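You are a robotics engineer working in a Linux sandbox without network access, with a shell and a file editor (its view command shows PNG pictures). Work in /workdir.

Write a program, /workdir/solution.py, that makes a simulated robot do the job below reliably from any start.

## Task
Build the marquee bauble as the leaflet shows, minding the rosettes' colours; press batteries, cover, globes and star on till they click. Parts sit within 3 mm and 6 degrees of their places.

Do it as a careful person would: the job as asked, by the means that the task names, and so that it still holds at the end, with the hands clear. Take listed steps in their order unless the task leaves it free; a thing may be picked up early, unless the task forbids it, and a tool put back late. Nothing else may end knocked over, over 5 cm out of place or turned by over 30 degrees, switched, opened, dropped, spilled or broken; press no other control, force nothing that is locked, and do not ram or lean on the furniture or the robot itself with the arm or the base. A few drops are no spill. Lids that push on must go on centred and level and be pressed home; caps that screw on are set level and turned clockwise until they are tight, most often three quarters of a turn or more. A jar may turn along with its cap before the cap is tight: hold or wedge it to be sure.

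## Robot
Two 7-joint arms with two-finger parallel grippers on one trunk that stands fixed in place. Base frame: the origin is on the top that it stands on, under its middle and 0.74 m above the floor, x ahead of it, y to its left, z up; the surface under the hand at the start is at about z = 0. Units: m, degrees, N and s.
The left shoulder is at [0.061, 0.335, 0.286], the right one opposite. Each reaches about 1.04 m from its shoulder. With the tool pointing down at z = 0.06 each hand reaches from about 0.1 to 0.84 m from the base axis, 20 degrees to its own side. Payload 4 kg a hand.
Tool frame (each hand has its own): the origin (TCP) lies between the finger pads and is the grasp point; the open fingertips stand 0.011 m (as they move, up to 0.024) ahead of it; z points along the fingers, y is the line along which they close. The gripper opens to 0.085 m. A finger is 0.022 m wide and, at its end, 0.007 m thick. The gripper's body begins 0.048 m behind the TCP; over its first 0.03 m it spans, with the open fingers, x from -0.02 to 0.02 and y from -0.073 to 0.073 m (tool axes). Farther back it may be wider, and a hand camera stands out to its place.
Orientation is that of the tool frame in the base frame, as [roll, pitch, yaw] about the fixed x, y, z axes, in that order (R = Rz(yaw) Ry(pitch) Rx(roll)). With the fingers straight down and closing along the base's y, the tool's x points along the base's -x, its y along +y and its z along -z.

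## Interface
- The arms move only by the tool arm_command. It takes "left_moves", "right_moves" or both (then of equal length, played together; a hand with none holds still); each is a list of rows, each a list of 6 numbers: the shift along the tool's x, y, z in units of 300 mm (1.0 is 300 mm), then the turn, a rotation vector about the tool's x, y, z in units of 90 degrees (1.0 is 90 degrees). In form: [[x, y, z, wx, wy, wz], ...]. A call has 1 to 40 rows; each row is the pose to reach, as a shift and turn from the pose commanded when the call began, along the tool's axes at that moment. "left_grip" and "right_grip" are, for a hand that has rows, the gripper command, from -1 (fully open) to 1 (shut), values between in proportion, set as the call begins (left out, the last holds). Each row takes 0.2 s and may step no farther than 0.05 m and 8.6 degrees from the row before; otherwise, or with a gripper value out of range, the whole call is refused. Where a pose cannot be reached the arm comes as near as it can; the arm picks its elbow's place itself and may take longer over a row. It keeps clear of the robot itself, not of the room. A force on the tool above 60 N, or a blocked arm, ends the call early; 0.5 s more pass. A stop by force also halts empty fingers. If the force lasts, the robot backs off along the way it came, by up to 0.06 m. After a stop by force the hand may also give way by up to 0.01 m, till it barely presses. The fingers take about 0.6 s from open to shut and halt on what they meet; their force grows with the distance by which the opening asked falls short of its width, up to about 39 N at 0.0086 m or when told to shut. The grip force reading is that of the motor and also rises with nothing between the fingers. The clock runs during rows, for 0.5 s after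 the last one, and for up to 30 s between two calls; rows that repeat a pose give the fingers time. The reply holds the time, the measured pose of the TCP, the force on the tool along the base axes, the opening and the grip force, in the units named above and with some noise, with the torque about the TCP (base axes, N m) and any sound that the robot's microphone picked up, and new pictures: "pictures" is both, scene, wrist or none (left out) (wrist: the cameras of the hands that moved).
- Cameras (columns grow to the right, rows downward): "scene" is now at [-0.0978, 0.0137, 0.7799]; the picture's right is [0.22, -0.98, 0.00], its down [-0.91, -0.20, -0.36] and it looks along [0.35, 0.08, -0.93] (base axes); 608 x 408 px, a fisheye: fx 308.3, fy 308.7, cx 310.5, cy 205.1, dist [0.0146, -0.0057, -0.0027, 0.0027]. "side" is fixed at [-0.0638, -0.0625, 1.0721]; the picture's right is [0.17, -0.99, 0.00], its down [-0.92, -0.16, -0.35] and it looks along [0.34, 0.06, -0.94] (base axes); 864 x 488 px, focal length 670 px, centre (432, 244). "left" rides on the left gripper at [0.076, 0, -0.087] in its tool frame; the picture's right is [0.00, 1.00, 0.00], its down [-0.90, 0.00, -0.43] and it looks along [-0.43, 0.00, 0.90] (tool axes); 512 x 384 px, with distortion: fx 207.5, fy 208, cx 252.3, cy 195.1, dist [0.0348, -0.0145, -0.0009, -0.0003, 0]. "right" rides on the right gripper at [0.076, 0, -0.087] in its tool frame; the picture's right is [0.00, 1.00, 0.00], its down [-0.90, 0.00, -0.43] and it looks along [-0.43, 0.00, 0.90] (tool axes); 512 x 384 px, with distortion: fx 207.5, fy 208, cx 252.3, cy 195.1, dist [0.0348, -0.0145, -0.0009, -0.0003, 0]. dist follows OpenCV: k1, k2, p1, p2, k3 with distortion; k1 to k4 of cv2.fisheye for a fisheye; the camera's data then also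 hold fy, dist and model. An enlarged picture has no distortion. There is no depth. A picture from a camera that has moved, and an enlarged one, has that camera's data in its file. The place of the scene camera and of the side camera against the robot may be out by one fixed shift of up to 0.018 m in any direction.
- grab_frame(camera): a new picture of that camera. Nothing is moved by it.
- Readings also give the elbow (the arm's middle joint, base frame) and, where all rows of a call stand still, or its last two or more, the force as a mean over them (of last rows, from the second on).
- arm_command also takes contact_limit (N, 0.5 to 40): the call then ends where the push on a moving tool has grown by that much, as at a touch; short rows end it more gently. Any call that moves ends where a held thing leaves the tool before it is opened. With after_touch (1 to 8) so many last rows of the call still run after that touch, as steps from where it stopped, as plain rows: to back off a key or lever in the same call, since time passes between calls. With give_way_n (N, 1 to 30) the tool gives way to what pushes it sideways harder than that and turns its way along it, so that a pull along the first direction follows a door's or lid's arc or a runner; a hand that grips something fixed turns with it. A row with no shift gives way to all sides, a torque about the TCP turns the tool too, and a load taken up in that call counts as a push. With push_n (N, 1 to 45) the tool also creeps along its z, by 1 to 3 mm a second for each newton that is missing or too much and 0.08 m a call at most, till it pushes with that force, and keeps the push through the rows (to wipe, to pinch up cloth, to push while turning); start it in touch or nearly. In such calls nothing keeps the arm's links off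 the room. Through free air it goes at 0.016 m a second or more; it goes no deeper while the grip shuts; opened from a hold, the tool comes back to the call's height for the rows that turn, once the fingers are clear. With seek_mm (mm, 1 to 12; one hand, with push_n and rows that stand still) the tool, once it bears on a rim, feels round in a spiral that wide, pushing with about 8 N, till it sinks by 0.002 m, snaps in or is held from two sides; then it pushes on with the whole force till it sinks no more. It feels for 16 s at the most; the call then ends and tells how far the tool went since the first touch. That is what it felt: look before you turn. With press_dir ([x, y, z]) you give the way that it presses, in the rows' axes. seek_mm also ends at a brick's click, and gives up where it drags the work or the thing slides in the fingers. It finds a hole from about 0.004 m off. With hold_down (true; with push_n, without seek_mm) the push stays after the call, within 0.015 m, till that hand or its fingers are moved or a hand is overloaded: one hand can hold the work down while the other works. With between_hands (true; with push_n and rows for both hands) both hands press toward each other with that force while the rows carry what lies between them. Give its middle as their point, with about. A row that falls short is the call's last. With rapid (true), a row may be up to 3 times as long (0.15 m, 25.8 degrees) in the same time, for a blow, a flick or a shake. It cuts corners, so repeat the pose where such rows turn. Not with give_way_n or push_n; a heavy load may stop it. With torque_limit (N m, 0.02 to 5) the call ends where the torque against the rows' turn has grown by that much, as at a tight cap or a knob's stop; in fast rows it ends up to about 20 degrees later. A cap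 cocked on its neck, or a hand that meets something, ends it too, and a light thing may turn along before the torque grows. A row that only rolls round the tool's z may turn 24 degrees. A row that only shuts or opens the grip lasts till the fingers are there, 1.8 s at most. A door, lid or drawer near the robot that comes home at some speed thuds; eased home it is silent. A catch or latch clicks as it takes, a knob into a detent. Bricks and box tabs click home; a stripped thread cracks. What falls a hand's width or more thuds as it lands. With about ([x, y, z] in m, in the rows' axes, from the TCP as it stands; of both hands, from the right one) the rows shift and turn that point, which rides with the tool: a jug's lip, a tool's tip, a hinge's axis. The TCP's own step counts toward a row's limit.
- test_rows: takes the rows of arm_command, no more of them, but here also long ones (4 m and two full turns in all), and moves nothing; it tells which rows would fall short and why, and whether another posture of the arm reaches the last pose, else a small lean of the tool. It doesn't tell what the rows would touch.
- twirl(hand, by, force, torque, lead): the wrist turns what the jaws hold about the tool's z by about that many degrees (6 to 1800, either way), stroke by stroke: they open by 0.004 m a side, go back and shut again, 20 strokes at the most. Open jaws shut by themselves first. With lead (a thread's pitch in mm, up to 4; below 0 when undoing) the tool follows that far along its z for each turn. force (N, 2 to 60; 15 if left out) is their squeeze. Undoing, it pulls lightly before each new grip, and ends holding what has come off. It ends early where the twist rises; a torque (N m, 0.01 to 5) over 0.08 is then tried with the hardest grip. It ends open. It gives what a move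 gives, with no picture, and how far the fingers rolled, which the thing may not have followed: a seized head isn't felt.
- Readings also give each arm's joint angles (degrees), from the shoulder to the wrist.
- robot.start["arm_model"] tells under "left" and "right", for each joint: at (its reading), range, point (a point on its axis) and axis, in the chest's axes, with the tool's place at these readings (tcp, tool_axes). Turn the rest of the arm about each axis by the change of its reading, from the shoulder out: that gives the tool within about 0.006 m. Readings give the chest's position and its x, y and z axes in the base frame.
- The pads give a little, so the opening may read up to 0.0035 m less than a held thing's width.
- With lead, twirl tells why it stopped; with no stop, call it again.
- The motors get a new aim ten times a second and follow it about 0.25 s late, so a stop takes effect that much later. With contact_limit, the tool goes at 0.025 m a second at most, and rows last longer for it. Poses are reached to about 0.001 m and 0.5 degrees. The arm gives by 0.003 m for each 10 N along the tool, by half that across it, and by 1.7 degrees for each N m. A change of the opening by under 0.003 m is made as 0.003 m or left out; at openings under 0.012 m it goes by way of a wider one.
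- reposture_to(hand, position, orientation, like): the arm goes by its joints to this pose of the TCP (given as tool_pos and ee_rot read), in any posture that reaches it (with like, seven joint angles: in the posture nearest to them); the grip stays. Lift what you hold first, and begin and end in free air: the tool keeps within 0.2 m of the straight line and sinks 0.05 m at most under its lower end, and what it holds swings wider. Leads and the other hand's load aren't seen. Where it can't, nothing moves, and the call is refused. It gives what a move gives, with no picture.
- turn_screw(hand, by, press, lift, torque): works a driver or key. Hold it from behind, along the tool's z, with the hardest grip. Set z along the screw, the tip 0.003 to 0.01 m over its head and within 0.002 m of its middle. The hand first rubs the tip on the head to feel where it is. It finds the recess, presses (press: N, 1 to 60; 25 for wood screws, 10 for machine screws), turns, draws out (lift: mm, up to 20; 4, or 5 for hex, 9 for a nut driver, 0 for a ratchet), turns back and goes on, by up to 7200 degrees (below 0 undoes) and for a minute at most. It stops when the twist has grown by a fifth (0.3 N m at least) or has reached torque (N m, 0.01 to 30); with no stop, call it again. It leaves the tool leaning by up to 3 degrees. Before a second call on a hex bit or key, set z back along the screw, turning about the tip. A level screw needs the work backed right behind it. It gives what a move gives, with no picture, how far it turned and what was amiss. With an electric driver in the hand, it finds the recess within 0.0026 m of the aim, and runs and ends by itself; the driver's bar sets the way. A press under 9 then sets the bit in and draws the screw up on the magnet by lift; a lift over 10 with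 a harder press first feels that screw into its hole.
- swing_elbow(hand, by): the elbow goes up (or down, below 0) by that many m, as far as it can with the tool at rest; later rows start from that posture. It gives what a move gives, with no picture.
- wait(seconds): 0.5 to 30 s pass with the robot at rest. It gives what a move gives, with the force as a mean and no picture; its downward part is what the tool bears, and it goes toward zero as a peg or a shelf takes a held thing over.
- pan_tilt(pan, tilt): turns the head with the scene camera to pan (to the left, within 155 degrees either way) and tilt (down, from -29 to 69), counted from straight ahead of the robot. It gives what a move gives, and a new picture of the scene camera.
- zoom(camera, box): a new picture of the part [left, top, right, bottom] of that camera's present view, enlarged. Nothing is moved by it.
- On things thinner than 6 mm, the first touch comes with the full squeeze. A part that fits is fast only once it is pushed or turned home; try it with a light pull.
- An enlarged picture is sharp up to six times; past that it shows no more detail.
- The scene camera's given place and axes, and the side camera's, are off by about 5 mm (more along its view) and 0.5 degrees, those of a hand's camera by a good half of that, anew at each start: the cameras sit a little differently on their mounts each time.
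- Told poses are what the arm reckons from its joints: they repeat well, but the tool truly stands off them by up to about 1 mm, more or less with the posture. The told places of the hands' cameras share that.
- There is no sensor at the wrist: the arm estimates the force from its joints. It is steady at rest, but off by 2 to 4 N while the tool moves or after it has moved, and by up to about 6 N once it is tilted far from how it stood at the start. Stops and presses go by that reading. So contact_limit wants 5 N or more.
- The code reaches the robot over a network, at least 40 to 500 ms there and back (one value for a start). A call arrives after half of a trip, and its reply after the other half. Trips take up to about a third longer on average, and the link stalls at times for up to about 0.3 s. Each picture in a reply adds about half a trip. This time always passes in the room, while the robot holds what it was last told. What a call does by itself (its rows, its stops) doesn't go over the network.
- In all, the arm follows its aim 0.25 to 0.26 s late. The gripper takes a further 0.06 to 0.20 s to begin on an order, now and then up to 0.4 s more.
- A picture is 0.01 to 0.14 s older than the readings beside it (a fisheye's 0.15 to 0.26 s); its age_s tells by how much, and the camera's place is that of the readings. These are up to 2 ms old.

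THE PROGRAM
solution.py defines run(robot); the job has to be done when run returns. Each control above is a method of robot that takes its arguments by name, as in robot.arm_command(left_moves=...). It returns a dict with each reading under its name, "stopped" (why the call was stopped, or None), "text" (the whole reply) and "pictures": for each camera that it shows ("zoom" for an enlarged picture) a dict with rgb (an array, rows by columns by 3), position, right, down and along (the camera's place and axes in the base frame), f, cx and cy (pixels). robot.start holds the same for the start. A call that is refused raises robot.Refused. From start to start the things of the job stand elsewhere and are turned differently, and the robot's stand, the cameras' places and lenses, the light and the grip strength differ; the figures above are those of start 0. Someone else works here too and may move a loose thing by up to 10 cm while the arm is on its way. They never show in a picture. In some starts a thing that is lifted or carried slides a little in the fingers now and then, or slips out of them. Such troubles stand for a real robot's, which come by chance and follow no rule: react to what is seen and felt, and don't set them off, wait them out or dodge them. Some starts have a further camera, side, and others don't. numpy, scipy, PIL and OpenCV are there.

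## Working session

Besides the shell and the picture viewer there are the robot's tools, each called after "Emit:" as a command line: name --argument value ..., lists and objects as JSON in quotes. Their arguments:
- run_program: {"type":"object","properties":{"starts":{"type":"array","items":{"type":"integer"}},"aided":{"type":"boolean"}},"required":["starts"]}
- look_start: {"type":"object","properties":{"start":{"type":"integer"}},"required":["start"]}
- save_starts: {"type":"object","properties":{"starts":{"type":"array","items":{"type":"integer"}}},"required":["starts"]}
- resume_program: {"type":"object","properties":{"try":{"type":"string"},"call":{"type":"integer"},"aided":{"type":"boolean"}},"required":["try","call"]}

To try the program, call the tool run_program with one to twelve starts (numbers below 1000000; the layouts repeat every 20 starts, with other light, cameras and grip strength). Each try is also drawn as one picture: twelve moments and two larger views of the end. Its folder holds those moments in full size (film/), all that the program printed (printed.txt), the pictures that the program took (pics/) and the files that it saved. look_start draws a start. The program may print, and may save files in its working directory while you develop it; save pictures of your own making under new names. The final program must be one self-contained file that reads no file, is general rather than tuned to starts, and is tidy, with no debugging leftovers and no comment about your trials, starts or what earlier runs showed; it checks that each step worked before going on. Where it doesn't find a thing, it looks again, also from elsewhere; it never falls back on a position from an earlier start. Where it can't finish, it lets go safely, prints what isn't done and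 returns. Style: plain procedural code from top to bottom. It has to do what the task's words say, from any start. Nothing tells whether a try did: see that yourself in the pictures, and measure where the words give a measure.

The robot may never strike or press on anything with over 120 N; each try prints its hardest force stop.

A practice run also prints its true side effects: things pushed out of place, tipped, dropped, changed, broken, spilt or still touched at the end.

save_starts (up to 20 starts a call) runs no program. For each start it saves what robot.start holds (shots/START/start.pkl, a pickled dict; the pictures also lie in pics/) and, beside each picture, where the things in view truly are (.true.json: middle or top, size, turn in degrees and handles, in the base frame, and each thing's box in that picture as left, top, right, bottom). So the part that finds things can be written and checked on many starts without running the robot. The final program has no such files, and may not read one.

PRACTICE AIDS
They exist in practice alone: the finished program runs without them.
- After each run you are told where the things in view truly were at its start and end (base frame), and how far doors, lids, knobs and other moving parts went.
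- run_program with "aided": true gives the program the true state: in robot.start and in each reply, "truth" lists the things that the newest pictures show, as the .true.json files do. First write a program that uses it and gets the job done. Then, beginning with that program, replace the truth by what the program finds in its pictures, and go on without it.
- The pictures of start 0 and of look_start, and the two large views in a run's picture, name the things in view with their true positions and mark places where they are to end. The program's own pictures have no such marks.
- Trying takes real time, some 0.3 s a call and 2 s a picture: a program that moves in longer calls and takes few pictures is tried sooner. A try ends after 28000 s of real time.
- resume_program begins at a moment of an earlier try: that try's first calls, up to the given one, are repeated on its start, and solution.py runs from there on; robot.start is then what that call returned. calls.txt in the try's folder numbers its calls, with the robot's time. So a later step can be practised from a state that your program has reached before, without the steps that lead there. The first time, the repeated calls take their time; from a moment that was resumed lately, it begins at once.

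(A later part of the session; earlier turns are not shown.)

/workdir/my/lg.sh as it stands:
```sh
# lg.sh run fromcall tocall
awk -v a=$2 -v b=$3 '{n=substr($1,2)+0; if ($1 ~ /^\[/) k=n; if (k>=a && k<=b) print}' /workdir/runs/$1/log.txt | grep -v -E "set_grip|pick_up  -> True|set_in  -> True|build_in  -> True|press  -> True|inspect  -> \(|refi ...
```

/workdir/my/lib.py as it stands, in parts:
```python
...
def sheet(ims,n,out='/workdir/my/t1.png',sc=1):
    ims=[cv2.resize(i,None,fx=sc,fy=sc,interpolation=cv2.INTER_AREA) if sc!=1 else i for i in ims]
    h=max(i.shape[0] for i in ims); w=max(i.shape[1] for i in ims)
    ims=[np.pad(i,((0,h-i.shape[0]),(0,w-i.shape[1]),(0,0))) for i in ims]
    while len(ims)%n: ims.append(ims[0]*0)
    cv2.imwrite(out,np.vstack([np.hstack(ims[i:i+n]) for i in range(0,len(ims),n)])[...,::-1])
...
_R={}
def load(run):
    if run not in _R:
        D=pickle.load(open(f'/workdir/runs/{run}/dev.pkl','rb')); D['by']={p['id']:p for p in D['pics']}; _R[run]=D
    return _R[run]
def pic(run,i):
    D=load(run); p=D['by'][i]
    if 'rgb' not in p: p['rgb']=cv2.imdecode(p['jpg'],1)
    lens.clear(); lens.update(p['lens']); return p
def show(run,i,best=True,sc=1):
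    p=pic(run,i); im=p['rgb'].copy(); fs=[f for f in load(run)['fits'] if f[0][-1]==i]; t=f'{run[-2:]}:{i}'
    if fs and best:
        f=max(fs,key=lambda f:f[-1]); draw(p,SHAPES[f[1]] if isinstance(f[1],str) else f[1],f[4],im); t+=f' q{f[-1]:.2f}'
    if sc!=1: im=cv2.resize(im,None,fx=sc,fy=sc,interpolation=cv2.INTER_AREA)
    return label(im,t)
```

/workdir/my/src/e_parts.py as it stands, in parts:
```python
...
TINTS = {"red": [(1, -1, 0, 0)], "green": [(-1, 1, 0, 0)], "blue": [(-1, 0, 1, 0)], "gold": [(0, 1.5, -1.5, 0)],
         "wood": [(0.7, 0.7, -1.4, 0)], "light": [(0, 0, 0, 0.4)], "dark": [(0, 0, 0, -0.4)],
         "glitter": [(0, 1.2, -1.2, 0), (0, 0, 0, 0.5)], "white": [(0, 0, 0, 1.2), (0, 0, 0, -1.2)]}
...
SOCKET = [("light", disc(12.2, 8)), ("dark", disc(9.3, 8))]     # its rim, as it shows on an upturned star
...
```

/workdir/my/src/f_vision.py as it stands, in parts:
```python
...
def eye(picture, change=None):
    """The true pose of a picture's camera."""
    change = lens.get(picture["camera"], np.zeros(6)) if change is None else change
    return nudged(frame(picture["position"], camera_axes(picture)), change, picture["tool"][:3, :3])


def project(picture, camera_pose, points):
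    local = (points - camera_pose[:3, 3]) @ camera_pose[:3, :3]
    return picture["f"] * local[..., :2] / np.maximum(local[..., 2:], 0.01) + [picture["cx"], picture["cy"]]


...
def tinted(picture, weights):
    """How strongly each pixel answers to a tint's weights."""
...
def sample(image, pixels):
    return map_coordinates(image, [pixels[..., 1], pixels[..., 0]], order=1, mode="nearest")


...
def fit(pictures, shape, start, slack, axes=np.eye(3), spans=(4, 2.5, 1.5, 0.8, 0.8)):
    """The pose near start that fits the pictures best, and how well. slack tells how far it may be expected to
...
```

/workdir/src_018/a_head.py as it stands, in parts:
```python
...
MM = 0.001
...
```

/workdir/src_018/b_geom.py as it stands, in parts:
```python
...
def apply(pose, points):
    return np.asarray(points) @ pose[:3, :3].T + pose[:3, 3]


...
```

```bash
cd /workdir/my; cat k1.sh; cat k2.py; cat dr.py; cat dev.py; cat ed.py; cat lib.py; ls ../runs | tail -30
```

```text
export OMP_NUM_THREADS=1; python3 k1.py 0 1 2 3 4 5 > o0.txt 2>&1 & python3 k1.py 6 7 8 9 10 11 > o1.txt 2>&1; wait; cat o0.txt o1.txt | sed 's/np.float64//g; s/array//g' | cut -c1-230
python3 -c "
from lib import *
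sheet(pickle.load(open('k1_0.pkl','rb'))+pickle.load(open('k1_6.pkl','rb')),6)"
import sys; sys.argv=sys.argv
src=open('k1.py').read()
import lib
_s=lib.sightings; _r=lib.refit
def s(p,n,m,re,most,askew=False):
    o=_s(p,n,m,re,most,askew); print('  s',p['id'],round(m[2],3),[(round(a,2),round(float(b),2),(c[:3,3]/lib.MM).round().tolist(),lib.lean_of(c[:3,2]).round().tolist()) for a,b,c in o]); return o
def r(P,n,pose):
    o=_r(P,n,pose); print('  r',(pose[:3,3]/lib.MM).round(),lib.lean_of(pose[:3,2]).round(),'->',(o[0][:3,3]/lib.MM).round(),lib.lean_of(o[0][:3,2]).round(),round(o[1],2),[bool(lib.could_be(p,n,o[0])) for p in P]); return o
lib.sightings=s; lib.refit=r
exec(src)
from lib import *
from lib import _R
import re
ims=[]; kinds=sys.argv[2].split(',')
for run in sorted(glob.glob(f'/workdir/runs/{sys.argv[1]}_start*')):
    r=run.split('/')[-1]; Ls=open(run+'/log.txt').read().split('\n'); res=[]
    for k,l in enumerate(Ls):
        m=re.match(r'\[(\d+).*TESTDROP (\w+( rosette)?)',l)
        if not m: continue
        end=next(x for x in Ls[k:] if 'build_in  ->' in x); ok='True' in end; n0,n1=int(m.group(1)),int(re.match(r'\[(\d+)',end).group(1))
        res.append(f"{m.group(2)}{n0}-{n1}{'' if ok else ':FAIL'}")
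        if not ok and m.group(2).split()[-1] in kinds:
            D=load(r); pu=next(int(re.match(r'\[(\d+)',x).group(1)) for x in Ls[k:] if 'pick_up ' in x)
            ids=[p['id'] for p in D['pics'] if pu<p['id']<=n1 and p['camera']!='scene']
            T=[t for t in D['by'][ids[0]]['truth'] if m.group(2).split()[-1] in t['name']]
            for i in ids[:2]: ims.append(label(cv2.resize(pic(r,i)['rgb'],(307,230),interpolation=cv2.INTER_AREA),f'{r[-2:]}:{i} {m.group(2)}'))
    print(r[-2:],' '.join(res)); _R.clear()
if ims: sheet(ims,4)


# ======== development logging (not part of the final program)
import pickle as _pk, time as _tm, traceback as _tb
_log=open('log.txt','w'); _P=[]; _J=[]; _F=[]; _depth=[0]; _n=[0]
np.set_printoptions(precision=1,suppress=True,linewidth=200)
def L(*a): print(f"[{_n[0]} t{latest.get('time_s',0):.0f}]"+' '*_depth[0],*a,file=_log,flush=True)
def _ps(p):
    y,l=(heading(p[:3,0]),lean_of(p[:3,2])) if p[2,2]>-0.25 else yaw_and_lean(p)
    return f"{p[:3,3]/MM}y{y:.1f}l{l}"
def _s(x):
    if isinstance(x,np.ndarray): return _ps(x) if x.shape==(4,4) else str(x/MM)
    if isinstance(x,dict): return f"pic{x.get('id')}"
    if isinstance(x,(tuple,list)): return '('+','.join(_s(v) for v in x[:5])+')'
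    if isinstance(x,float): return f'{x:.3g}'
    return str(x)
def _wrap(name,show=True,enter=False,after=None):
    f=globals()[name]
    def g(*a,**k):
        args=' '.join(_s(v) for v in a if not isinstance(v,_Robot)) if show else ''
        if enter: L(name,args); _depth[0]+=1
        t=_tm.process_time(); r=f(*a,**k); t=_tm.process_time()-t
        if enter: _depth[0]-=1
        if not (enter and r is None and name not in('close_in',)): L(name,'' if enter else args,'->',_s(r),after(*a) if after else '',f'cpu{t:.0f}' if t>2 and not enter else '')
        return r
    globals()[name]=g
class _Robot:
    def __init__(s,r): s.r=r; s.truth=None; s.start=r.start; s.Refused=r.Refused
    def __getattr__(s,k):
        def g(**a):
            _n[0]+=1; r=getattr(s.r,k)(**a)
            h='left' if 'left_moves' in a else 'right'
            if k=='test_rows' and 'fall short' in r['text']: L('  ~test_rows:',re.sub(r'would fall short: row[ ,0-9]*','',r['text'])[:90].replace('\n',' '))
            if k=='reposture_to': L('  ~reposture')
            heard=re.search(r'heard:.*',r.get('text',''))
            if k=='arm_command' and (heard or 'push_n' in a or (r['stopped'] and 'contact_limit' not in a)):
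                L('  ~',{x:a[x] for x in a if x in('push_n','seek_mm')},np.array(r[h+'_tool_pos'])/MM,'F',np.array(r[h+'_ft_force']),heard and heard.group(0)[:40],(r['stopped'] or '')[:70],r['text'][:330].replace('\n',' ') if 'seek_mm' in a else '')
            if 'left_joint angles' in r: _J.append((_n[0],k,a,{x:r[x] for x in r if x not in('pictures','truth','text')}))
            if 'truth' in r and k=='zoom': s.truth=r['truth']
            return r
        return g
_z=zoom_on
def zoom_on(robot,*a):
    p=_z(robot,*a); p['id']=_n[0]; q={k:v for k,v in p.items() if k!='rgb'}; q['jpg']=cv2.imencode('.webp',p['rgb'],[cv2.IMWRITE_WEBP_QUALITY,97])[1]; q['lens']=dict(lens); q['truth']=getattr(robot,'truth',None); _P.append(q); return p
_f=fit
def fit(pics,shape,start,slack,*a,**k):
    r=_f(pics,shape,start,slack,*a,**k)
    if pics[-1]['camera'] in HANDS: _F.append(([p['id'] for p in pics],next((n for n in SHAPES if SHAPES[n] is shape),None) or shape,start,slack,r[0],r[1]))
    return r
def _st(robot,hand,*a): return f"at {_ps(measured(hand))} F{np.array(latest[hand+'_ft_force'])} o{opening(hand)/MM:.1f} q7 {latest[hand+'_joint angles'][6]:.0f}"
for _k in ('build_in','pick_up','stand_up','put_down','lose','set_in','press','survey','sweep'): _wrap(_k,show=_k not in('survey',),enter=True)
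_wrap('calibrate',after=lambda r,h:f"{_ps(site['tray'])} {lens.get(h)} q{_F[-1][-1]:.2f}")
_wrap('plan_grasp',show=False); _wrap('inspect',show=False); _wrap('refit',show=False,after=lambda p,*a:_s(p)); _wrap('sight_seat',show=False,after=lambda *a:f'{_ps(site["tray"])} q{max(f[-1] for f in _F[-25:] if f[0]==_F[-1][0]):.2f} pic{_F[-1][0]}')
_wrap('sight_held',after=lambda r:f"q{max(f[-1] for f in _F[-16:] if f[0]==_F[-1][0]):.2f} n{sum(f[0]==_F[-1][0] for f in _F[-16:])} in {held['pose'][:3,3]/MM} now {_ps(measured(held['hand'])@held['pose'])}")
_wrap('feel',show=False,after=lambda r,h,g,*a:f"{h[0]} err{(measured(h)-g)[:2,3]/MM} "+_st(r,h)); _wrap('seen_in',show=False,after=lambda r,h,n,s:'goal '+_ps(site['tray']@s)); _wrap('read_direction',show=False,after=lambda *a:_ps(measured(held['hand'])@held['pose']))
_wrap('sight_posts',show=False,after=lambda *a:_ps(site['tray'])+f' q{_F[-1][-1]:.2f}'); _wrap('leaflet_pose',show=False); _wrap('find_tray',show=False,after=lambda *a:_ps(site['tray']))
_wrap('set_grip',show=False,after=lambda r,h,w:f"ask {w/MM:.1f} o{opening(h)/MM:.1f} f{latest[h+'_grasp_force']}")
_tr=travel
def travel(robot,hand,goal,*a):
    r=_tr(robot,hand,goal,*a)
    if not r: L('TRAVEL FAILED',hand,_ps(goal),_st(robot,hand))
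    return r
_run=run
def run(robot):
    try: _run(_Robot(robot))
    except Exception: L(_tb.format_exc()); print(_tb.format_exc()[-600:])
    print(f"t={latest['time_s']:.0f} calls={_n[0]} pics={len(_P)} cpu={_tm.process_time():.0f}")
    _pk.dump(dict(pics=_P,fits=_F,calls=_J,model=robot.start.get('arm_model'),site=site,placed=placed),open('dev.pkl','wb'))
import re,os
os.chdir('/workdir/my/src')
def sub(f,a,b,n=1):
    s=open(f).read(); assert s.count(a)>=1,(f,a); open(f,'w').write(s.replace(a,b) if n==0 else s.replace(a,b,n))
def func(f,name,new):
    s=open(f).read(); m=re.search(r'^def '+name+r'\(.*?(?=^\n\n|\Z)',s,re.S|re.M); assert m,name
    open(f,'w').write(s[:m.start()]+new.strip('\n')+'\n'+s[m.end():] if new else s[:m.start()]+s[m.end()+2:])
import glob, pickle, sys
for _f in sorted(glob.glob('/workdir/my/src/*.py')): exec(compile(open(_f).read(),_f,'exec'))
np.set_printoptions(precision=2,suppress=True,linewidth=170)
S=[0,2,4,5,7,10,12,15,16,17]
def data(s):
    D=pickle.load(open(f'/workdir/runs/009_start{s}/data.pkl','rb'))
    for p in D.values():
        if isinstance(p,dict) and 'camera' in p:
            if p['camera'] in HANDS: p['blinds']=[apply(p['tool'],c) for c in finger_blocks(p['opening'])]
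            else: p['blinds']=[]; p['tool']=np.eye(4)
    return D
def draw(p,shape,pose,im=None,k=1,span=2.5):
    if im is None: im=cv2.resize(p['rgb'],None,fx=k,fy=k,interpolation=cv2.INTER_CUBIC)
    e=edges(p,shape,pose,span); px=project(p,eye(p),apply(pose,e['points']))
    for q,o,w in zip(px,e['offsets'],e['weights']):
        ok=abs(o)<max(.5*e['scale'],1) and w>.5
        cv2.circle(im,tuple(np.int32(((q+.5)*k-.5)*16)),14,(0,255,255) if ok else (255,0,255),-1,16,4)
    return im
def sheet(ims,n,out='/workdir/my/t1.png',sc=1):
    ims=[cv2.resize(i,None,fx=sc,fy=sc,interpolation=cv2.INTER_AREA) if sc!=1 else i for i in ims]
    h=max(i.shape[0] for i in ims); w=max(i.shape[1] for i in ims)
    ims=[np.pad(i,((0,h-i.shape[0]),(0,w-i.shape[1]),(0,0))) for i in ims]
    while len(ims)%n: ims.append(ims[0]*0)
    cv2.imwrite(out,np.vstack([np.hstack(ims[i:i+n]) for i in range(0,len(ims),n)])[...,::-1])
def label(im,t): cv2.putText(im,t,(3,14),0,0.5,(255,60,0),1,16); return im
def shape_fit(items,make,p0,free=(9,9,9,.01,.01,9),rounds=3,zfix=False):
    """items: (pictures,pose). Alternating joint fit of shape parameters via per-item Schur elimination."""
    p=np.array(p0,float); poses=[i[1] for i in items]
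    for r in range(rounds):
        H=np.eye(len(p))*1e-3; g=np.zeros(len(p))
        for n,(pics,start) in enumerate(items):
            sh=make(p); poses[n],q=fit(pics,sh,start,free,spans=(3,1.5,.8))
            J=[];R=[]
            for pic in pics:
                e=edges(pic,sh,poses[n],.8); cam=eye(pic); px=project(pic,cam,apply(poses[n],e['points'])); w=np.sqrt(e['weights']/(1+(e['offsets']/e['scale']/.25)**2)/max(40,len(px)))*25
                cols=[]
                for k in range(6):
                    d=np.zeros(6); d[k]=.01; cols.append(((project(pic,cam,apply(nudged(poses[n],d),e['points']))-px)*e['normals']).sum(1)/.01)
                def sd(sh):
                    hs=[hull_of(project(pic,cam,apply(poses[n],c))) for _,c in sh]
                    return np.array([(px@h[3].T-(h[1]*h[3]).sum(1)).max(1) for h in hs])
                s0=sd(sh); own=np.abs(s0).argmin(0); ar=np.arange(len(px))
                for k in range(len(p)):
                    d=p.copy(); d[k]+=.05; cols.append(-(sd(make(d))[own,ar]-s0[own,ar])/.05)
                J.append(np.array(cols).T/e['scale']*w[:,None]); R.append(e['offsets']/e['scale']*w)
            J=np.vstack(J);R=np.concatenate(R); A=J.T@J; b=J.T@R
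            A[:6,:6]+=np.diag(1/np.array(free,float)**2)
            d=np.r_[(poses[n]-start)[:3,3]/MM,turn_vector(poses[n][:3,:3]@start[:3,:3].T)]; b[:6]-=d/np.array(free,float)**2
            K=A[6:,:6]@np.linalg.inv(A[:6,:6]); H+=A[6:,6:]-K@A[:6,6:]; g+=b[6:]-K@b[:6]
        p+=np.linalg.solve(H,g); print(' params',p,'+-',np.sqrt(np.diag(np.linalg.inv(H))))
    return p,poses
_R={}
def load(run):
    if run not in _R:
        D=pickle.load(open(f'/workdir/runs/{run}/dev.pkl','rb')); D['by']={p['id']:p for p in D['pics']}; _R[run]=D
    return _R[run]
def pic(run,i):
    D=load(run); p=D['by'][i]
    if 'rgb' not in p: p['rgb']=cv2.imdecode(p['jpg'],1)
    lens.clear(); lens.update(p['lens']); return p
def show(run,i,best=True,sc=1):
    p=pic(run,i); im=p['rgb'].copy(); fs=[f for f in load(run)['fits'] if f[0][-1]==i]; t=f'{run[-2:]}:{i}'
    if fs and best:
        f=max(fs,key=lambda f:f[-1]); draw(p,SHAPES[f[1]] if isinstance(f[1],str) else f[1],f[4],im); t+=f' q{f[-1]:.2f}'
    if sc!=1: im=cv2.resize(im,None,fx=sc,fy=sc,interpolation=cv2.INTER_AREA)
    return label(im,t)
017_start28
017_start29
017_start32
017_start33
017_start34
017_start36
017_start37
017_start39
018_start40
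018_start41
018_start42
018_start43
018_start46
018_start48
018_start49
018_start51
018_start53
018_start54
018_start56
018_start57
019_start60
019_start62
019_start64
019_start65
019_start67
019_start70
019_start72
019_start75
019_start78
019_start79
```

```bash
cd /workdir/my; cat k1.py; python3 dr.py 019 none; time python3 k2.py 2 6 10 | sed 's/np.float64//g; s/array//g' | cut -c1-200
```

```text
from lib import *
from lib import _R
import time
CASES=[('60',514,657,'red rosette',465,-143),('65',365,472,'green rosette',446,-167),('75',310,417,'green rosette',546,-67),('60',257,312,'cover',530,-20),('70',153,221,'cover',500,40),
('78',258,351,'cover',510,-20),('79',152,213,'cover',520,-10),('62',170,233,'insert',347,-127),('72',244,306,'insert',394,101),('60',1182,1195,'star',320,95),('78',1066,1173,'star',540,63),('72',153,215,'cover',480,0)]
ims=[]
for k in map(int,sys.argv[1:]):
    r,n0,n1,name,x,y=CASES[k]; r='019_start'+r; D=load(r); site.update(D['site']); placed[:]=[e for e in D['placed'] if name=='star' and e[0]!='star' or 'rosette' in name and e[0] not in('star','globe')]; P=np.array([x,y,25])*MM; c=[]
    site['tray']=[f for f in D['fits'] if f[0][-1]<=n0 and isinstance(f[1],str) and f[1] in('tray','posts') and f[5]>.7][-1][4]
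    for p in D['pics']:
        if n0<p['id']<=n1 and p['camera']!='scene':
            lens.clear(); lens.update(p['lens']); px=project(p,eye(p),P); d=np.linalg.norm(P-p['position']); s=p['f']*MM/d; m=size_of(name)/MM*s*.9
            hid=any(within(hull_of(project(p,eye(p),b)),px[None],m*.7)[0] for b in p['blinds'])
            if m<px[0]<512-m and m<px[1]<384-m and s>.8 and not hid and (p['position']-P)[2]/d>.6: c.append((p['id'],unit(p['position']-P),s))
    trio=max(itertools.combinations(c,min(3,len(c))),key=lambda t:min([np.linalg.norm(a[1]-b[1]) for a,b in itertools.combinations(t,2)]+[9]))
    Ps=[pic(r,i) for i,_,_ in trio]
    if name=='cover':
        for p in Ps: p['blinds']=p['blinds']+[apply(site['tray'],SHAPES['tray'][0][1])]
    t=time.time(); pose=find_askew(Ps,name,P+[.02,-.02,0],.11) if Ps else None
    T=[(t['centre'],t['tilt']) for t in Ps[0]['truth'] if name.split()[-1] in t['name'] and np.hypot(*(t['centre'][:2]-P[:2]))<.02] if Ps else ''
    print(k,r[-2:],name,[(i,round(s,1)) for i,_,s in trio],T,'->',None if pose is None else (pose[:3,3]/MM,lean_of(pose[:3,2]),[round(float(agreement(p,SHAPES[name],face_up(name,pose))),2) for p in Ps]),f'{time.time()-t:.0f}s',flush=True)
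    for p in (Ps+[None]*3)[:3]:
        if p is None: ims.append(np.zeros((200,200,3),np.uint8)); continue
        im=p['rgb'].copy() if pose is None else draw(p,SHAPES[name],face_up(name,pose)); cc=project(p,eye(p),P); s=p['f']*(size_of(name)+.03)/np.linalg.norm(P-p['position'])
        ims.append(label(cv2.warpAffine(im,np.array([[s/100,0,cc[0]-s],[0,s/100,cc[1]-s]]),(200,200),flags=cv2.INTER_LINEAR|cv2.WARP_INVERSE_MAP),f'{k}:{p["id"]}'))
    _R.clear()
pickle.dump(ims,open(f'k1_{sys.argv[1]}.pkl','wb'))
60 battery45-95 cover251-312:FAIL green rosette393-427 red rosette444-514 globe1011-1087 globe1035-1087 star1174-1469:FAIL
62 insert164-233:FAIL gold rosette260-405:FAIL gold rosette357-405:FAIL globe1286-1499:FAIL globe1328-1499:FAIL star3025-3092:FAIL
64 battery45-86 cover144-279 gold rosette360-399 red rosette445-480 globe704-746 globe839-931 star1057-1356:FAIL
65 battery83-135 insert200-232 green rosette281-315 red rosette332-365 globe653-715 globe869-941 star964-1248:FAIL
67 battery45-86 cover144-186 gold rosette325-361 red rosette407-450 globe491-554 globe800-892 star913-960
70 battery83-126 cover148-221:FAIL insert246-280 red rosette357-392 gold rosette410-444 globe664-729 globe746-806 star1076-1139
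72 battery46-86 cover148-215:FAIL insert238-306:FAIL gold rosette375-534:FAIL gold rosette414-534:FAIL globe1001-1176:FAIL globe1072-1176:FAIL star1734-1870:FAIL
75 green rosette220-254 red rosette271-310 globe542-627 globe990-1064 star1087-1124
78 battery84-228 cover252-351:FAIL gold rosette507-551 globe733-775 globe853-914 star1060-1173:FAIL
79 battery46-89 cover147-213:FAIL globe495-560 globe632-695 star834-1234:FAIL
  s 343 0.016 [((0.05), 0.22, [470.0, -64.0, 16.0], [2.0, -60.0]), ((0.0), 0.0, [485.0, -120.0, 16.0], [74.0, 42.0])]
  s 360 0.036 [((0.15), 0.41, [512.0, -74.0, 36.0], [59.0, 2.0]), ((0.1), 0.28, [451.0, 25.0, 36.0], [-16.0, 31.0])]
  s 396 0.026 [((0.18), 0.45, [439.0, 38.0, 26.0], [52.0, -29.0]), ((0.12), 0.36, [431.0, 26.0, 26.0], [49.0, -36.0])]
  s 343 0.036 [((0.18), 0.37, [410.0, 43.0, 36.0], [-3.0, -84.0]), ((0.07), 0.13, [395.0, 18.0, 36.0], [-38.0, 76.0])]
  s 360 0.016 [((0.17), 0.4, [531.0, -70.0, 16.0], [36.0, 0.0]), ((0.11), 0.34, [436.0, 30.0, 15.0], [70.0, -49.0])]
  r [539. -71.   5.] [59.  6.] -> [549. -69.   7.] [-0. 35.] 0.54 [False, False, False]
  r [541. -69.   4.] [36.  1.] -> [547. -66.  13.] [-35.   5.] 0.75 [False, False, False]
  r [410.  45.  13.] [  2. -80.] -> [410.  45.  13.] [  2. -79.] 0.3 [True, True, False]
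2 75 green rosette [(343, (1.1)), (360, (1.1)), (396, (0.9))] [([0.543, -0.067, 0.017], 126)] -> None 22s
  s 161 0.016 []
  s 179 0.036 []
  s 161 0.026 []
  s 179 0.036 []
6 79 cover [(161, (1.0)), (179, (1.2))] [] -> None 13s
  s 1086 0.016 [((0.5), 0.76, [469.0, -3.0, 16.0], [-1.0, -56.0]), ((0.47), 0.74, [541.0, 61.0, 16.0], [-55.0, 1.0])]
  s 1097 0.036 [((0.44), 0.69, [446.0, -25.0, 36.0], [55.0, 2.0]), ((0.21), 0.48, [470.0, -40.0, 36.0], [-0.0, 0.0])]
  s 1143 0.026 [((0.38), 0.6, [540.0, 57.0, 26.0], [-55.0, -4.0]), ((0.25), 0.41, [475.0, 109.0, 26.0], [5.0, 54.0])]
  s 1086 0.036 [((0.23), 0.49, [519.0, 6.0, 35.0], [-1.0, -55.0]), ((0.12), 0.27, [509.0, -29.0, 36.0], [-2.0, -30.0])]
  s 1097 0.016 [((0.51), 0.73, [457.0, -27.0, 16.0], [55.0, 4.0]), ((0.34), 0.53, [504.0, -5.0, 16.0], [-2.0, -55.0])]
  r [541.  61.  20.] [-56.   1.] -> [545.  61.  17.] [124.  -2.] 0.7 [False, False, False]
  r [540.  61.  20.] [-55.   0.] -> [545.  61.  17.] [125.  -1.] 0.71 [False, False, False]
  r [469.   4.  25.] [ -1. -56.] -> [469.   4.  25.] [ -1. -56.] 0.55 [True, True, True]
10 78 star [(1086, (1.2)), (1097, (1.1)), (1143, (1.2))] [([0.54, 0.063, 0.019], 124)] -> (([469.28,   3.99,  25.13]), ([ -1.02, -55.71]), [0.76, 0.52, 0.37]) 54s
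real	1m29.242s
user	1m24.438s
sys	0m0.169s
```

```bash
cd /workdir/my; cat > k3.py <<'E'
from lib import *
for r,pt in (('019_start75',[547,-66,13]),('019_start78',[545,61,17]),('019_start79',[520,-10,30])):
    D=load(r); print(apply(np.linalg.inv(D['site']['leaflet']),np.array(pt)*MM)/MM)
ims=[show('019_start79',i,False) for i in (161,179)]+[show('019_start75',343,False),show('019_start78',1086,False)]
sheet(ims,2)
E
python3 k3.py; cat ../runs/019_start75/*.true.json 2>/dev/null | head; ls ../runs/019_start75 ../shots/15 ../shots/15/pics; python3 - <<'E'
import json,glob
for f in glob.glob('/workdir/shots/15/pics/*scene.true.json'):
    d=json.load(open(f)); 
    for t in (d if isinstance(d,list) else d.get('things',d)): print(t)
E
```

```text
[ 194.98 -175.04   13.  ]
[194.44  76.67  17.  ]
[168.64   5.5   30.  ]
../runs/019_start75:
calls.txt
dev.pkl
film
film.png
log.txt
pics
printed.txt
solution.py

../shots/15:
pics
start.pkl

../shots/15/pics:
000_left.json
000_left.png
000_left.true.json
000_right.json
000_right.png
000_right.true.json
000_scene.json
000_scene.png
000_scene.true.json
000_side.json
000_side.png
000_side.true.json
{'name': 'plaid insert', 'centre': [0.418, 0.447, 0.02], 'size': [0.182, 0.182, 0.021], 'yaw': 170.0, 'tilt': 5, 'foot_top_z': [0.0, 0.04], 'box': [249, 79, 305, 120]}
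{'name': 'paper rosette', 'centre': [0.477, -0.09, 0.016], 'size': [0.04, 0.04, 0.005], 'yaw': -90.0, 'tilt': 0, 'foot_top_z': [0.013, 0.018], 'box': [433, 149, 446, 163]}
{'name': 'paper rosette', 'centre': [0.402, -0.165, 0.016], 'size': [0.04, 0.04, 0.005], 'yaw': -90.0, 'tilt': 0, 'foot_top_z': [0.013, 0.018], 'box': [447, 181, 460, 194]}
{'name': 'paper rosette', 'centre': [0.477, -0.24, 0.016], 'size': [0.04, 0.04, 0.005], 'yaw': -90.0, 'tilt': 0, 'foot_top_z': [0.013, 0.018], 'box': [475, 173, 487, 185]}
{'name': 'paper rosette', 'centre': [0.402, -0.24, 0.016], 'size': [0.04, 0.04, 0.005], 'yaw': -90.0, 'tilt': 0, 'foot_top_z': [0.013, 0.018], 'box': [469, 193, 482, 205]}
{'name': 'paper rosette', 'centre': [0.477, -0.165, 0.016], 'size': [0.04, 0.04, 0.005], 'yaw': -90.0, 'tilt': 0, 'foot_top_z': [0.013, 0.018], 'box': [454, 161, 467, 174]}
{'name': 'paper rosette', 'centre': [0.402, -0.09, 0.016], 'size': [0.04, 0.04, 0.005], 'yaw': -90.0, 'tilt': 0, 'foot_top_z': [0.013, 0.018], 'box': [425, 168, 439, 182]}
{'name': 'light globe', 'centre': [0.218, 0.028, 0.012], 'size': [0.027, 0.027, 0.033], 'yaw': 131.0, 'tilt': 80, 'foot_top_z': [-0.008, 0.032], 'box': [364, 202, 376, 215]}
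{'name': 'light globe', 'centre': [0.345, -0.075, 0.018], 'size': [0.027, 0.027, 0.033], 'yaw': -174.0, 'tilt': 80, 'foot_top_z': [-0.002, 0.038], 'box': [415, 183, 427, 192]}
{'name': 'light globe', 'centre': [0.351, -0.273, 0.018], 'size': [0.027, 0.027, 0.033], 'yaw': -18.0, 'tilt': 80, 'foot_top_z': [-0.002, 0.038], 'box': [475, 212, 486, 224]}
{'name': 'light globe', 'centre': [0.541, -0.282, 0.013], 'size': [0.027, 0.027, 0.033], 'yaw': -40.0, 'tilt': 100, 'foot_top_z': [-0.007, 0.033], 'box': [491, 165, 500, 176]}
{'name': 'light globe', 'centre': [0.278, -0.212, 0.018], 'size': [0.027, 0.027, 0.033], 'yaw': 17.0, 'tilt': 80, 'foot_top_z': [-0.002, 0.038], 'box': [450, 225, 463, 235]}
{'name': 'light globe', 'centre': [0.274, -0.284, 0.018], 'size': [0.027, 0.027, 0.033], 'yaw': 101.0, 'tilt': 80, 'foot_top_z': [-0.002, 0.038], 'box': [471, 236, 481, 249]}
{'name': 'glitter star', 'centre': [0.172, 0.368, 0.007], 'size': [0.046, 0.043, 0.014], 'yaw': -148.0, 'tilt': 0, 'foot_top_z': [0.0, 0.014], 'box': [247, 159, 262, 174]}
{'name': 'battery', 'centre': [0.273, 0.42, 0.013], 'size': [0.049, 0.014, 0.015], 'yaw': -90.0, 'tilt': 9, 'foot_top_z': [0.005, 0.021], 'box': [250, 127, 266, 138]}
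{'name': 'battery', 'centre': [0.273, 0.33, 0.013], 'size': [0.049, 0.014, 0.015], 'yaw': -90.0, 'tilt': 9, 'foot_top_z': [0.005, 0.021], 'box': [275, 140, 293, 151]}
```

View /workdir/my/t1.png

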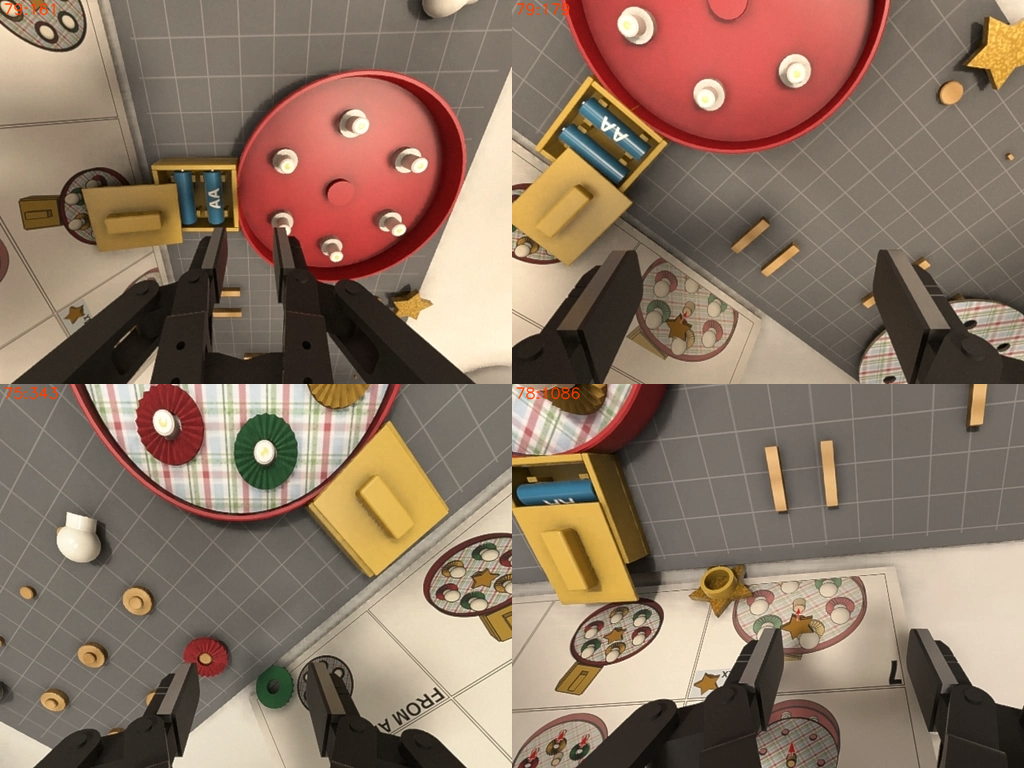

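```bash
cd /workdir/my; cat > nat.py <<'E'
from lib import *
from lib import _R
import re
for run in sorted(glob.glob('/workdir/runs/01[0-9]_start*')+glob.glob('/workdir/runs/0[2-9]?_start*')):
    r=run.split('/')[-1]
    if len(sys.argv)>1 and r[:3] not in sys.argv[1:]: continue
    try: Ls=open(run+'/log.txt').read().split('\n'); D=load(r)
    except Exception: continue
    if any('TESTDROP' in l for l in Ls): _R.clear(); continue
    cur=None; out=[]; npk=0
    for k,l in enumerate(Ls):
        m=re.search(r'pick_up (\w+( rosette)?) \[(.*?)\]',l)
        if m: cur=m.group(1); at=np.array(m.group(3).split(),float); npk+=1
        if 'left the tool' in l or ('heard' in l and 'thud' in l):
            if any('press' in x for x in Ls[max(0,k-12):k] if '->' not in x) and not any('press ' in x and '->' in x for x in Ls[max(0,k-3):k]): continue
            n=int(re.match(r'\[(\d+)',l).group(1)); pos=np.array(re.search(r'\} \[(.*?)\]',l).group(1).split(),float)
            P=[p for p in D['pics'] if p['id']>n and p.get('truth')][:2]; T=[]
            for p in P[:1]:
                T=[(np.round(np.array(t['centre'])*1000).astype(int).tolist(),t['tilt']) for t in p['truth'] if cur.split()[-1] in t['name'] and (cur not in('globe',)) and (t['tilt']>10 or np.hypot(*(np.array(t['centre'][:2])*1000-pos[:2]))<35)]
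            out.append(f"{cur}#{npk}@{n} z{pos[2]:.0f} d{np.hypot(*(pos-at)[:2]):.0f} {'thud' if 'thud' in l else ''} {T}")
    if out: print(r,' | '.join(out))
    _R.clear()
E
python3 nat.py | cut -c1-420
```

```text
015_start18 battery#1@46 z126 d5  [([273, 232, 13], 49)]
016_start1 gold rosette#8@312 z124 d112 thud [] | globe#23@748 z124 d308 thud []
016_start10 globe#22@652 z57 d1  []
017_start29 red rosette#10@334 z124 d205  [([399, -213, 14], 17)]
017_start34 battery#2@82 z125 d290 thud [([412, 142, 13], 119), ([494, -16, 23], 16)]
017_start37 battery#1@45 z124 d159  [([347, 161, 13], 158)]
018_start40 red rosette#10@344 z124 d192  [([402, -221, 12], 11)]
018_start48 globe#12@451 z63 d1  [] | globe#13@495 z53 d9  [] | globe#15@549 z69 d1  []
018_start51 gold rosette#8@280 z126 d330  [([342, -81, 34], 35)]
018_start53 globe#20@642 z125 d50 thud []
018_start56 gold rosette#5@192 z125 d199  [([469, -45, 9], 180)]
```

```bash
cd /workdir/my; sh lg.sh ../runs/018_start56 185 240 170 2>/dev/null || cat lg.sh; python3 - <<'E'
from lib import *
D=load('018_start56'); print([(t['centre'],t['tilt']) for t in [p for p in D['pics'] if p.get('truth')][-1]['truth'] if 'ros' in t['name']])
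print([p['id'] for p in D['pics'] if 175<p['id']<240])
E
ls ../runs/018_start56/film
```

```text
[187] feel -> 0.135 r err[0.4 0.7] at [402.6 -289.5 35.1]y135.0l[-0.9 0.1] F[-0.5 -0.3 1.3] o54.0 q7 53 
[190] set_in [52. 30. 23.]y0.0l[0. 0.]
[192] ~ {} [449.1 -95.2 124.9] F [-0.2 0.3 1.4] None stopped in row 5 (right hand): the held thing left the tool; the comma 
[194] sight_seat -> True [353.1 -115.3 -0.]y-0.2l[0. -0.] q1.00 pic[194] 
[195] put_down [402.6 -289.5 35.1]y135.0l[-0.9 0.1]
[195] lose 
[196] set_in -> False 
[196] pick_up gold rosette [449.4 -95.3 15.5]y29.7l[0. 0.] False
[196] plan_grasp -> None cpu4
[196] plan_grasp -> None cpu4
[196] pick_up -> False 
[196] pick_up gold rosette [477.6 -436.3 15.5]y-0.5l[-1.1 0.8] False
[197] plan_grasp -> (right,[477.2 -436.1 34.5]y120.0l[-1.1 0.8],0.054,40) 
[200] refit -> ([477.2 -440.5 17.2]y0.9l[-0.2 0.],1) (pic200) 
[201] plan_grasp -> (right,[477.1 -440.5 36.2]y120.0l[-0.2 0.],0.054,40) 
[203] refit -> ([477.5 -440.4 15.7]y0.7l[-0.6 0.4],0.953) (pic200,pic203) 
[204] plan_grasp -> (right,[477.2 -440.3 34.7]y120.0l[-0.6 0.4],0.054,40) 
[208] feel -> -0.46 r err[0.2 -0.4] at [477.4 -440.7 34.2]y120.0l[-0.6 0.4] F[0. 1. 0.1] o53.5 q7 71 
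[211] set_in [52. 30. 23.]y0.0l[0. 0.]
[214] sight_seat -> True [353.3 -115.3 -0.]y-0.2l[0. -0.] q1.00 pic[214] 
[217] sight_held -> pic217 q0.78 n1 in [0.6 0.1 19.4] now [404.7 -85.8 50.7]y44.8l[0.3 -0.1] 
[220] feel -> 2.29 r err[0. 0.4] at [406. -85.3 43.7]y164.0l[0.2 0.] F[-0.4 0.3 2.1] o40.0 q7 66 
[224] refit -> ([405.8 -85.9 22.4]y43.5l[0.2 -0.1],1) (pic224) 
[224] seen_in -> [405.8 -85.9 22.4]y43.5l[0.2 -0.1] goal [405.4 -85.5 23.]y44.8l[0. -0.] 
[224] build_in green rosette [52. -30. 23.]y0.0l[0. 0.]
[224] pick_up green rosette [402.5 -362.6 15.5]y2.6l[0.3 -0.] False
[225] plan_grasp -> (right,[402.6 -362.6 34.5]y120.0l[0.3 -0.],0.054,40) 
[228] refit -> ([402.3 -365.8 15.7]y1.1l[-0.1 0.1],1) (pic228) 
[228] refit -> ([477. -365.6 15.3]y2.3l[0.6 -0.2],0.99) (pic228) 
[229] plan_grasp -> (right,[402.3 -365.8 34.7]y135.0l[-0.1 0.1],0.054,40) 
[231] refit -> ([402.5 -365.5 15.1]y-0.2l[-0.2 0.4],0.971) (pic228,pic231) 
[232] plan_grasp -> (right,[402.5 -365.4 34.1]y135.0l[-0.2 0.4],0.054,40) 
[236] feel -> -0.353 r err[0.7 -0.4] at [403.2 -365.8 33.8]y135.4l[-0.2 0.1] F[0.2 0.1 0.4] o54.0 q7 66 
[239] set_in [52. -30. 23.]y0.0l[0. 0.]
[([0.351, -0.178, 0.024], 0), ([0.403, -0.149, 0.024], 0), ([0.402, -0.088, 0.024], 0), ([0.35, -0.06, 0.024], 0), ([0.298, -0.09, 0.024], 0), ([0.299, -0.15, 0.024], 180)]
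[179, 182, 194, 200, 203, 214, 217, 224, 228, 231]
00_0s.png
01_39s.png
02_98s.png
03_137s.png
04_223s.png
05_325s.png
06_497s.png
07_682s.png
08_842s.png
09_985s.png
10_1214s.png
11_1355s.png
```

```bash
cd /workdir/my; grep -n "rosette" ../runs/018_start56/log.txt | tail -12 | cut -c1-140; python3 - <<'E'
from lib import *
r='018_start56'; D=load(r)
fs=[f for f in D['fits'] if isinstance(f[1],str) and f[1]=='gold rosette' and f[5]>.8]
ids=sorted({f[0][-1] for f in fs}); print(ids)
sheet([show(r,i,False,.6) for i in ids[-9:]],3)
E
```

```text
130:[196 t345]  pick_up gold rosette [449.4 -95.3  15.5]y29.7l[0. 0.] False
134:[196 t345]  pick_up gold rosette [ 477.6 -436.3   15.5]y-0.5l[-1.1  0.8] False
153:[224 t390] build_in green rosette [ 52. -30.  23.]y0.0l[0. 0.]
154:[224 t390]  pick_up green rosette [ 402.5 -362.6   15.5]y2.6l[ 0.3 -0. ] False
174:[252 t428] build_in red rosette [  0. -60.  23.]y0.0l[0. 0.]
175:[252 t428]  pick_up red rosette [ 476.4 -287.9   15.5]y-0.4l[-0.7  0.4] False
194:[280 t464] build_in gold rosette [-52. -30.  23.]y0.0l[0. 0.]
197:[285 t469]  pick_up gold rosette [463.1 -45.   15.5]y0.0l[-1.   0.1] False
220:[324 t525] build_in green rosette [-52.  30.  23.]y0.0l[0. 0.]
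221:[324 t525]  pick_up green rosette [ 477.  -365.6   15.3]y2.3l[ 0.6 -0.2] False
240:[353 t566] build_in red rosette [ 0. 60. 23.]y0.0l[0. 0.]
241:[353 t566]  pick_up red rosette [ 403.2 -437.2   15.5]y0.0l[-0.5  0.5] False
[179, 182, 200, 203, 224, 290, 293, 307, 317, 324]
```

View /workdir/my/t1.png

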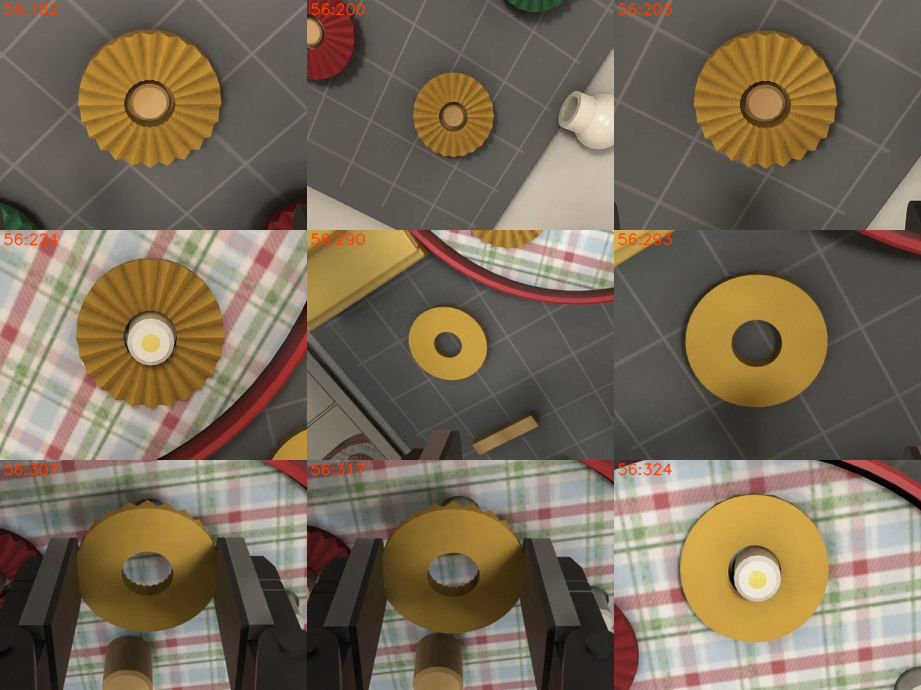

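```bash
cd /workdir/my; cat > pl.py <<'E'
from lib import *
from lib import _R
import re
out=[]
def pleats(p,pose):
    ang=np.radians(np.arange(0,360,1.5)); res=[]
    pts=np.stack([np.column_stack([r*np.cos(ang),r*np.sin(ang),0*ang+2]) for r in (12,14,16)])*MM
    l=sample(tinted(p,TINTS['light'][0]),project(p,eye(p),apply(pose,pts)))/0.4
    sp=np.abs(np.fft.rfft(l,axis=1)).mean(0)/len(ang)*2
    rough=np.median(np.abs(l-(np.roll(l,5,1)+np.roll(l,-5,1))/2))
    return sp[10:].argmax()+10,sp[24],rough
for run in sorted(glob.glob('/workdir/runs/01[4-9]_start*')):
    r=run.split('/')[-1]
    try: Ls=open(run+'/log.txt').read(); D=load(r)
    except Exception: continue
    hid=set(map(int,re.findall(r'sight_held +-> pic(\d+)',Ls))); best={}
    for f in D['fits']:
        if isinstance(f[1],str) and ('rosette' in f[1] or f[1]=='star') and f[0][-1] in hid and f[5]>best.get(f[0][-1],[0]*6)[5]: best[f[0][-1]]=f
    for i,f in best.items():
        p=pic(r,i); T=[t for t in p.get('truth') or [] if f[1].split()[-1] in t['name']]
        t=min(T,key=lambda t:np.linalg.norm(t['centre']-f[4][:3,3]))['tilt'] if T else -1
        if f[1]=='star': v=(0,fit([p],SOCKET,f[4],(1,1,1,1,1,.01),spans=(2.5,1.5,.8))[1],0)
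        else: v=pleats(p,f[4])
        out.append((r,i,f[1],t,f[5],*v))
    _R.clear()
pickle.dump(out,open('pl.pkl','wb'))
for n in ('red rosette','green rosette','gold rosette','star'):
    for up in (0,1):
        A=[o for o in out if o[2]==n and (o[3]>90)==up]
        if A: print(n,up,len(A),'k',np.bincount([o[5] for o in A]).argmax(),'amp',np.percentile([o[6] for o in A],[0,2,10,50,100]).round(3).tolist(),'rough',np.percentile([o[7] for o in A],[0,2,10,50,100]).round(3).tolist())
E
time python3 pl.py
```

```text
red rosette 0 94 k 23 amp [0.018, 0.022, 0.035, 0.052, 0.119] rough [0.085, 0.099, 0.106, 0.122, 0.187]
green rosette 0 92 k 24 amp [0.028, 0.033, 0.038, 0.053, 0.111] rough [0.098, 0.098, 0.103, 0.131, 0.182]
gold rosette 0 98 k 24 amp [0.03, 0.035, 0.051, 0.067, 0.11] rough [0.107, 0.11, 0.115, 0.136, 0.185]
gold rosette 1 3 k 10 amp [0.002, 0.002, 0.002, 0.002, 0.003] rough [0.009, 0.009, 0.009, 0.011, 0.012]
star 0 57 k 0 amp [0.152, 0.158, 0.184, 0.236, 0.325] rough [0.0, 0.0, 0.0, 0.0, 0.0]
star 1 20 k 0 amp [0.179, 0.22, 0.315, 0.399, 0.917] rough [0.0, 0.0, 0.0, 0.0, 0.0]
real	0m10.876s
user	0m10.185s
sys	0m0.263s
```

```bash
cd /workdir/my; python3 - <<'E'
from lib import *
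from lib import _R
out=pickle.load(open('pl.pkl','rb')); A=[o for o in out if o[2]=='star' and o[3]>90]
print([(o[0][-2:],o[1],o[3],round(float(o[4]),2),round(float(o[6]),2)) for o in A])
B=A[::3][:7]+[o for o in out if o[2]=='star' and o[3]<90][:2]
sheet([show(o[0],o[1],True,.66) for o in B],3)
E
```

```text
[('60', 1210, 178, 0.67, 0.39), ('60', 1266, 179, 0.65, 0.42), ('60', 1322, 180, 0.7, 0.32), ('60', 1378, 178, 0.66, 0.36), ('60', 1434, 178, 0.7, 0.4), ('64', 1093, 179, 0.62, 0.45), ('64', 1149, 179, 0.56, 0.48), ('64', 1209, 179, 0.6, 0.44), ('64', 1265, 178, 0.63, 0.46), ('64', 1321, 179, 0.59, 0.32), ('65', 1000, 179, 0.66, 0.42), ('65', 1045, 179, 0.58, 0.18), ('65', 1101, 180, 0.63, 0.38), ('65', 1157, 179, 0.62, 0.32), ('65', 1213, 180, 0.63, 0.4), ('79', 866, 179, 0.66, 0.44), ('79', 922, 178, 0.6, 0.32), ('79', 978, 177, 0.62, 0.29), ('79', 1038, 179, 0.66, 0.51), ('79', 1199, 172, 0.72, 0.92)]
```

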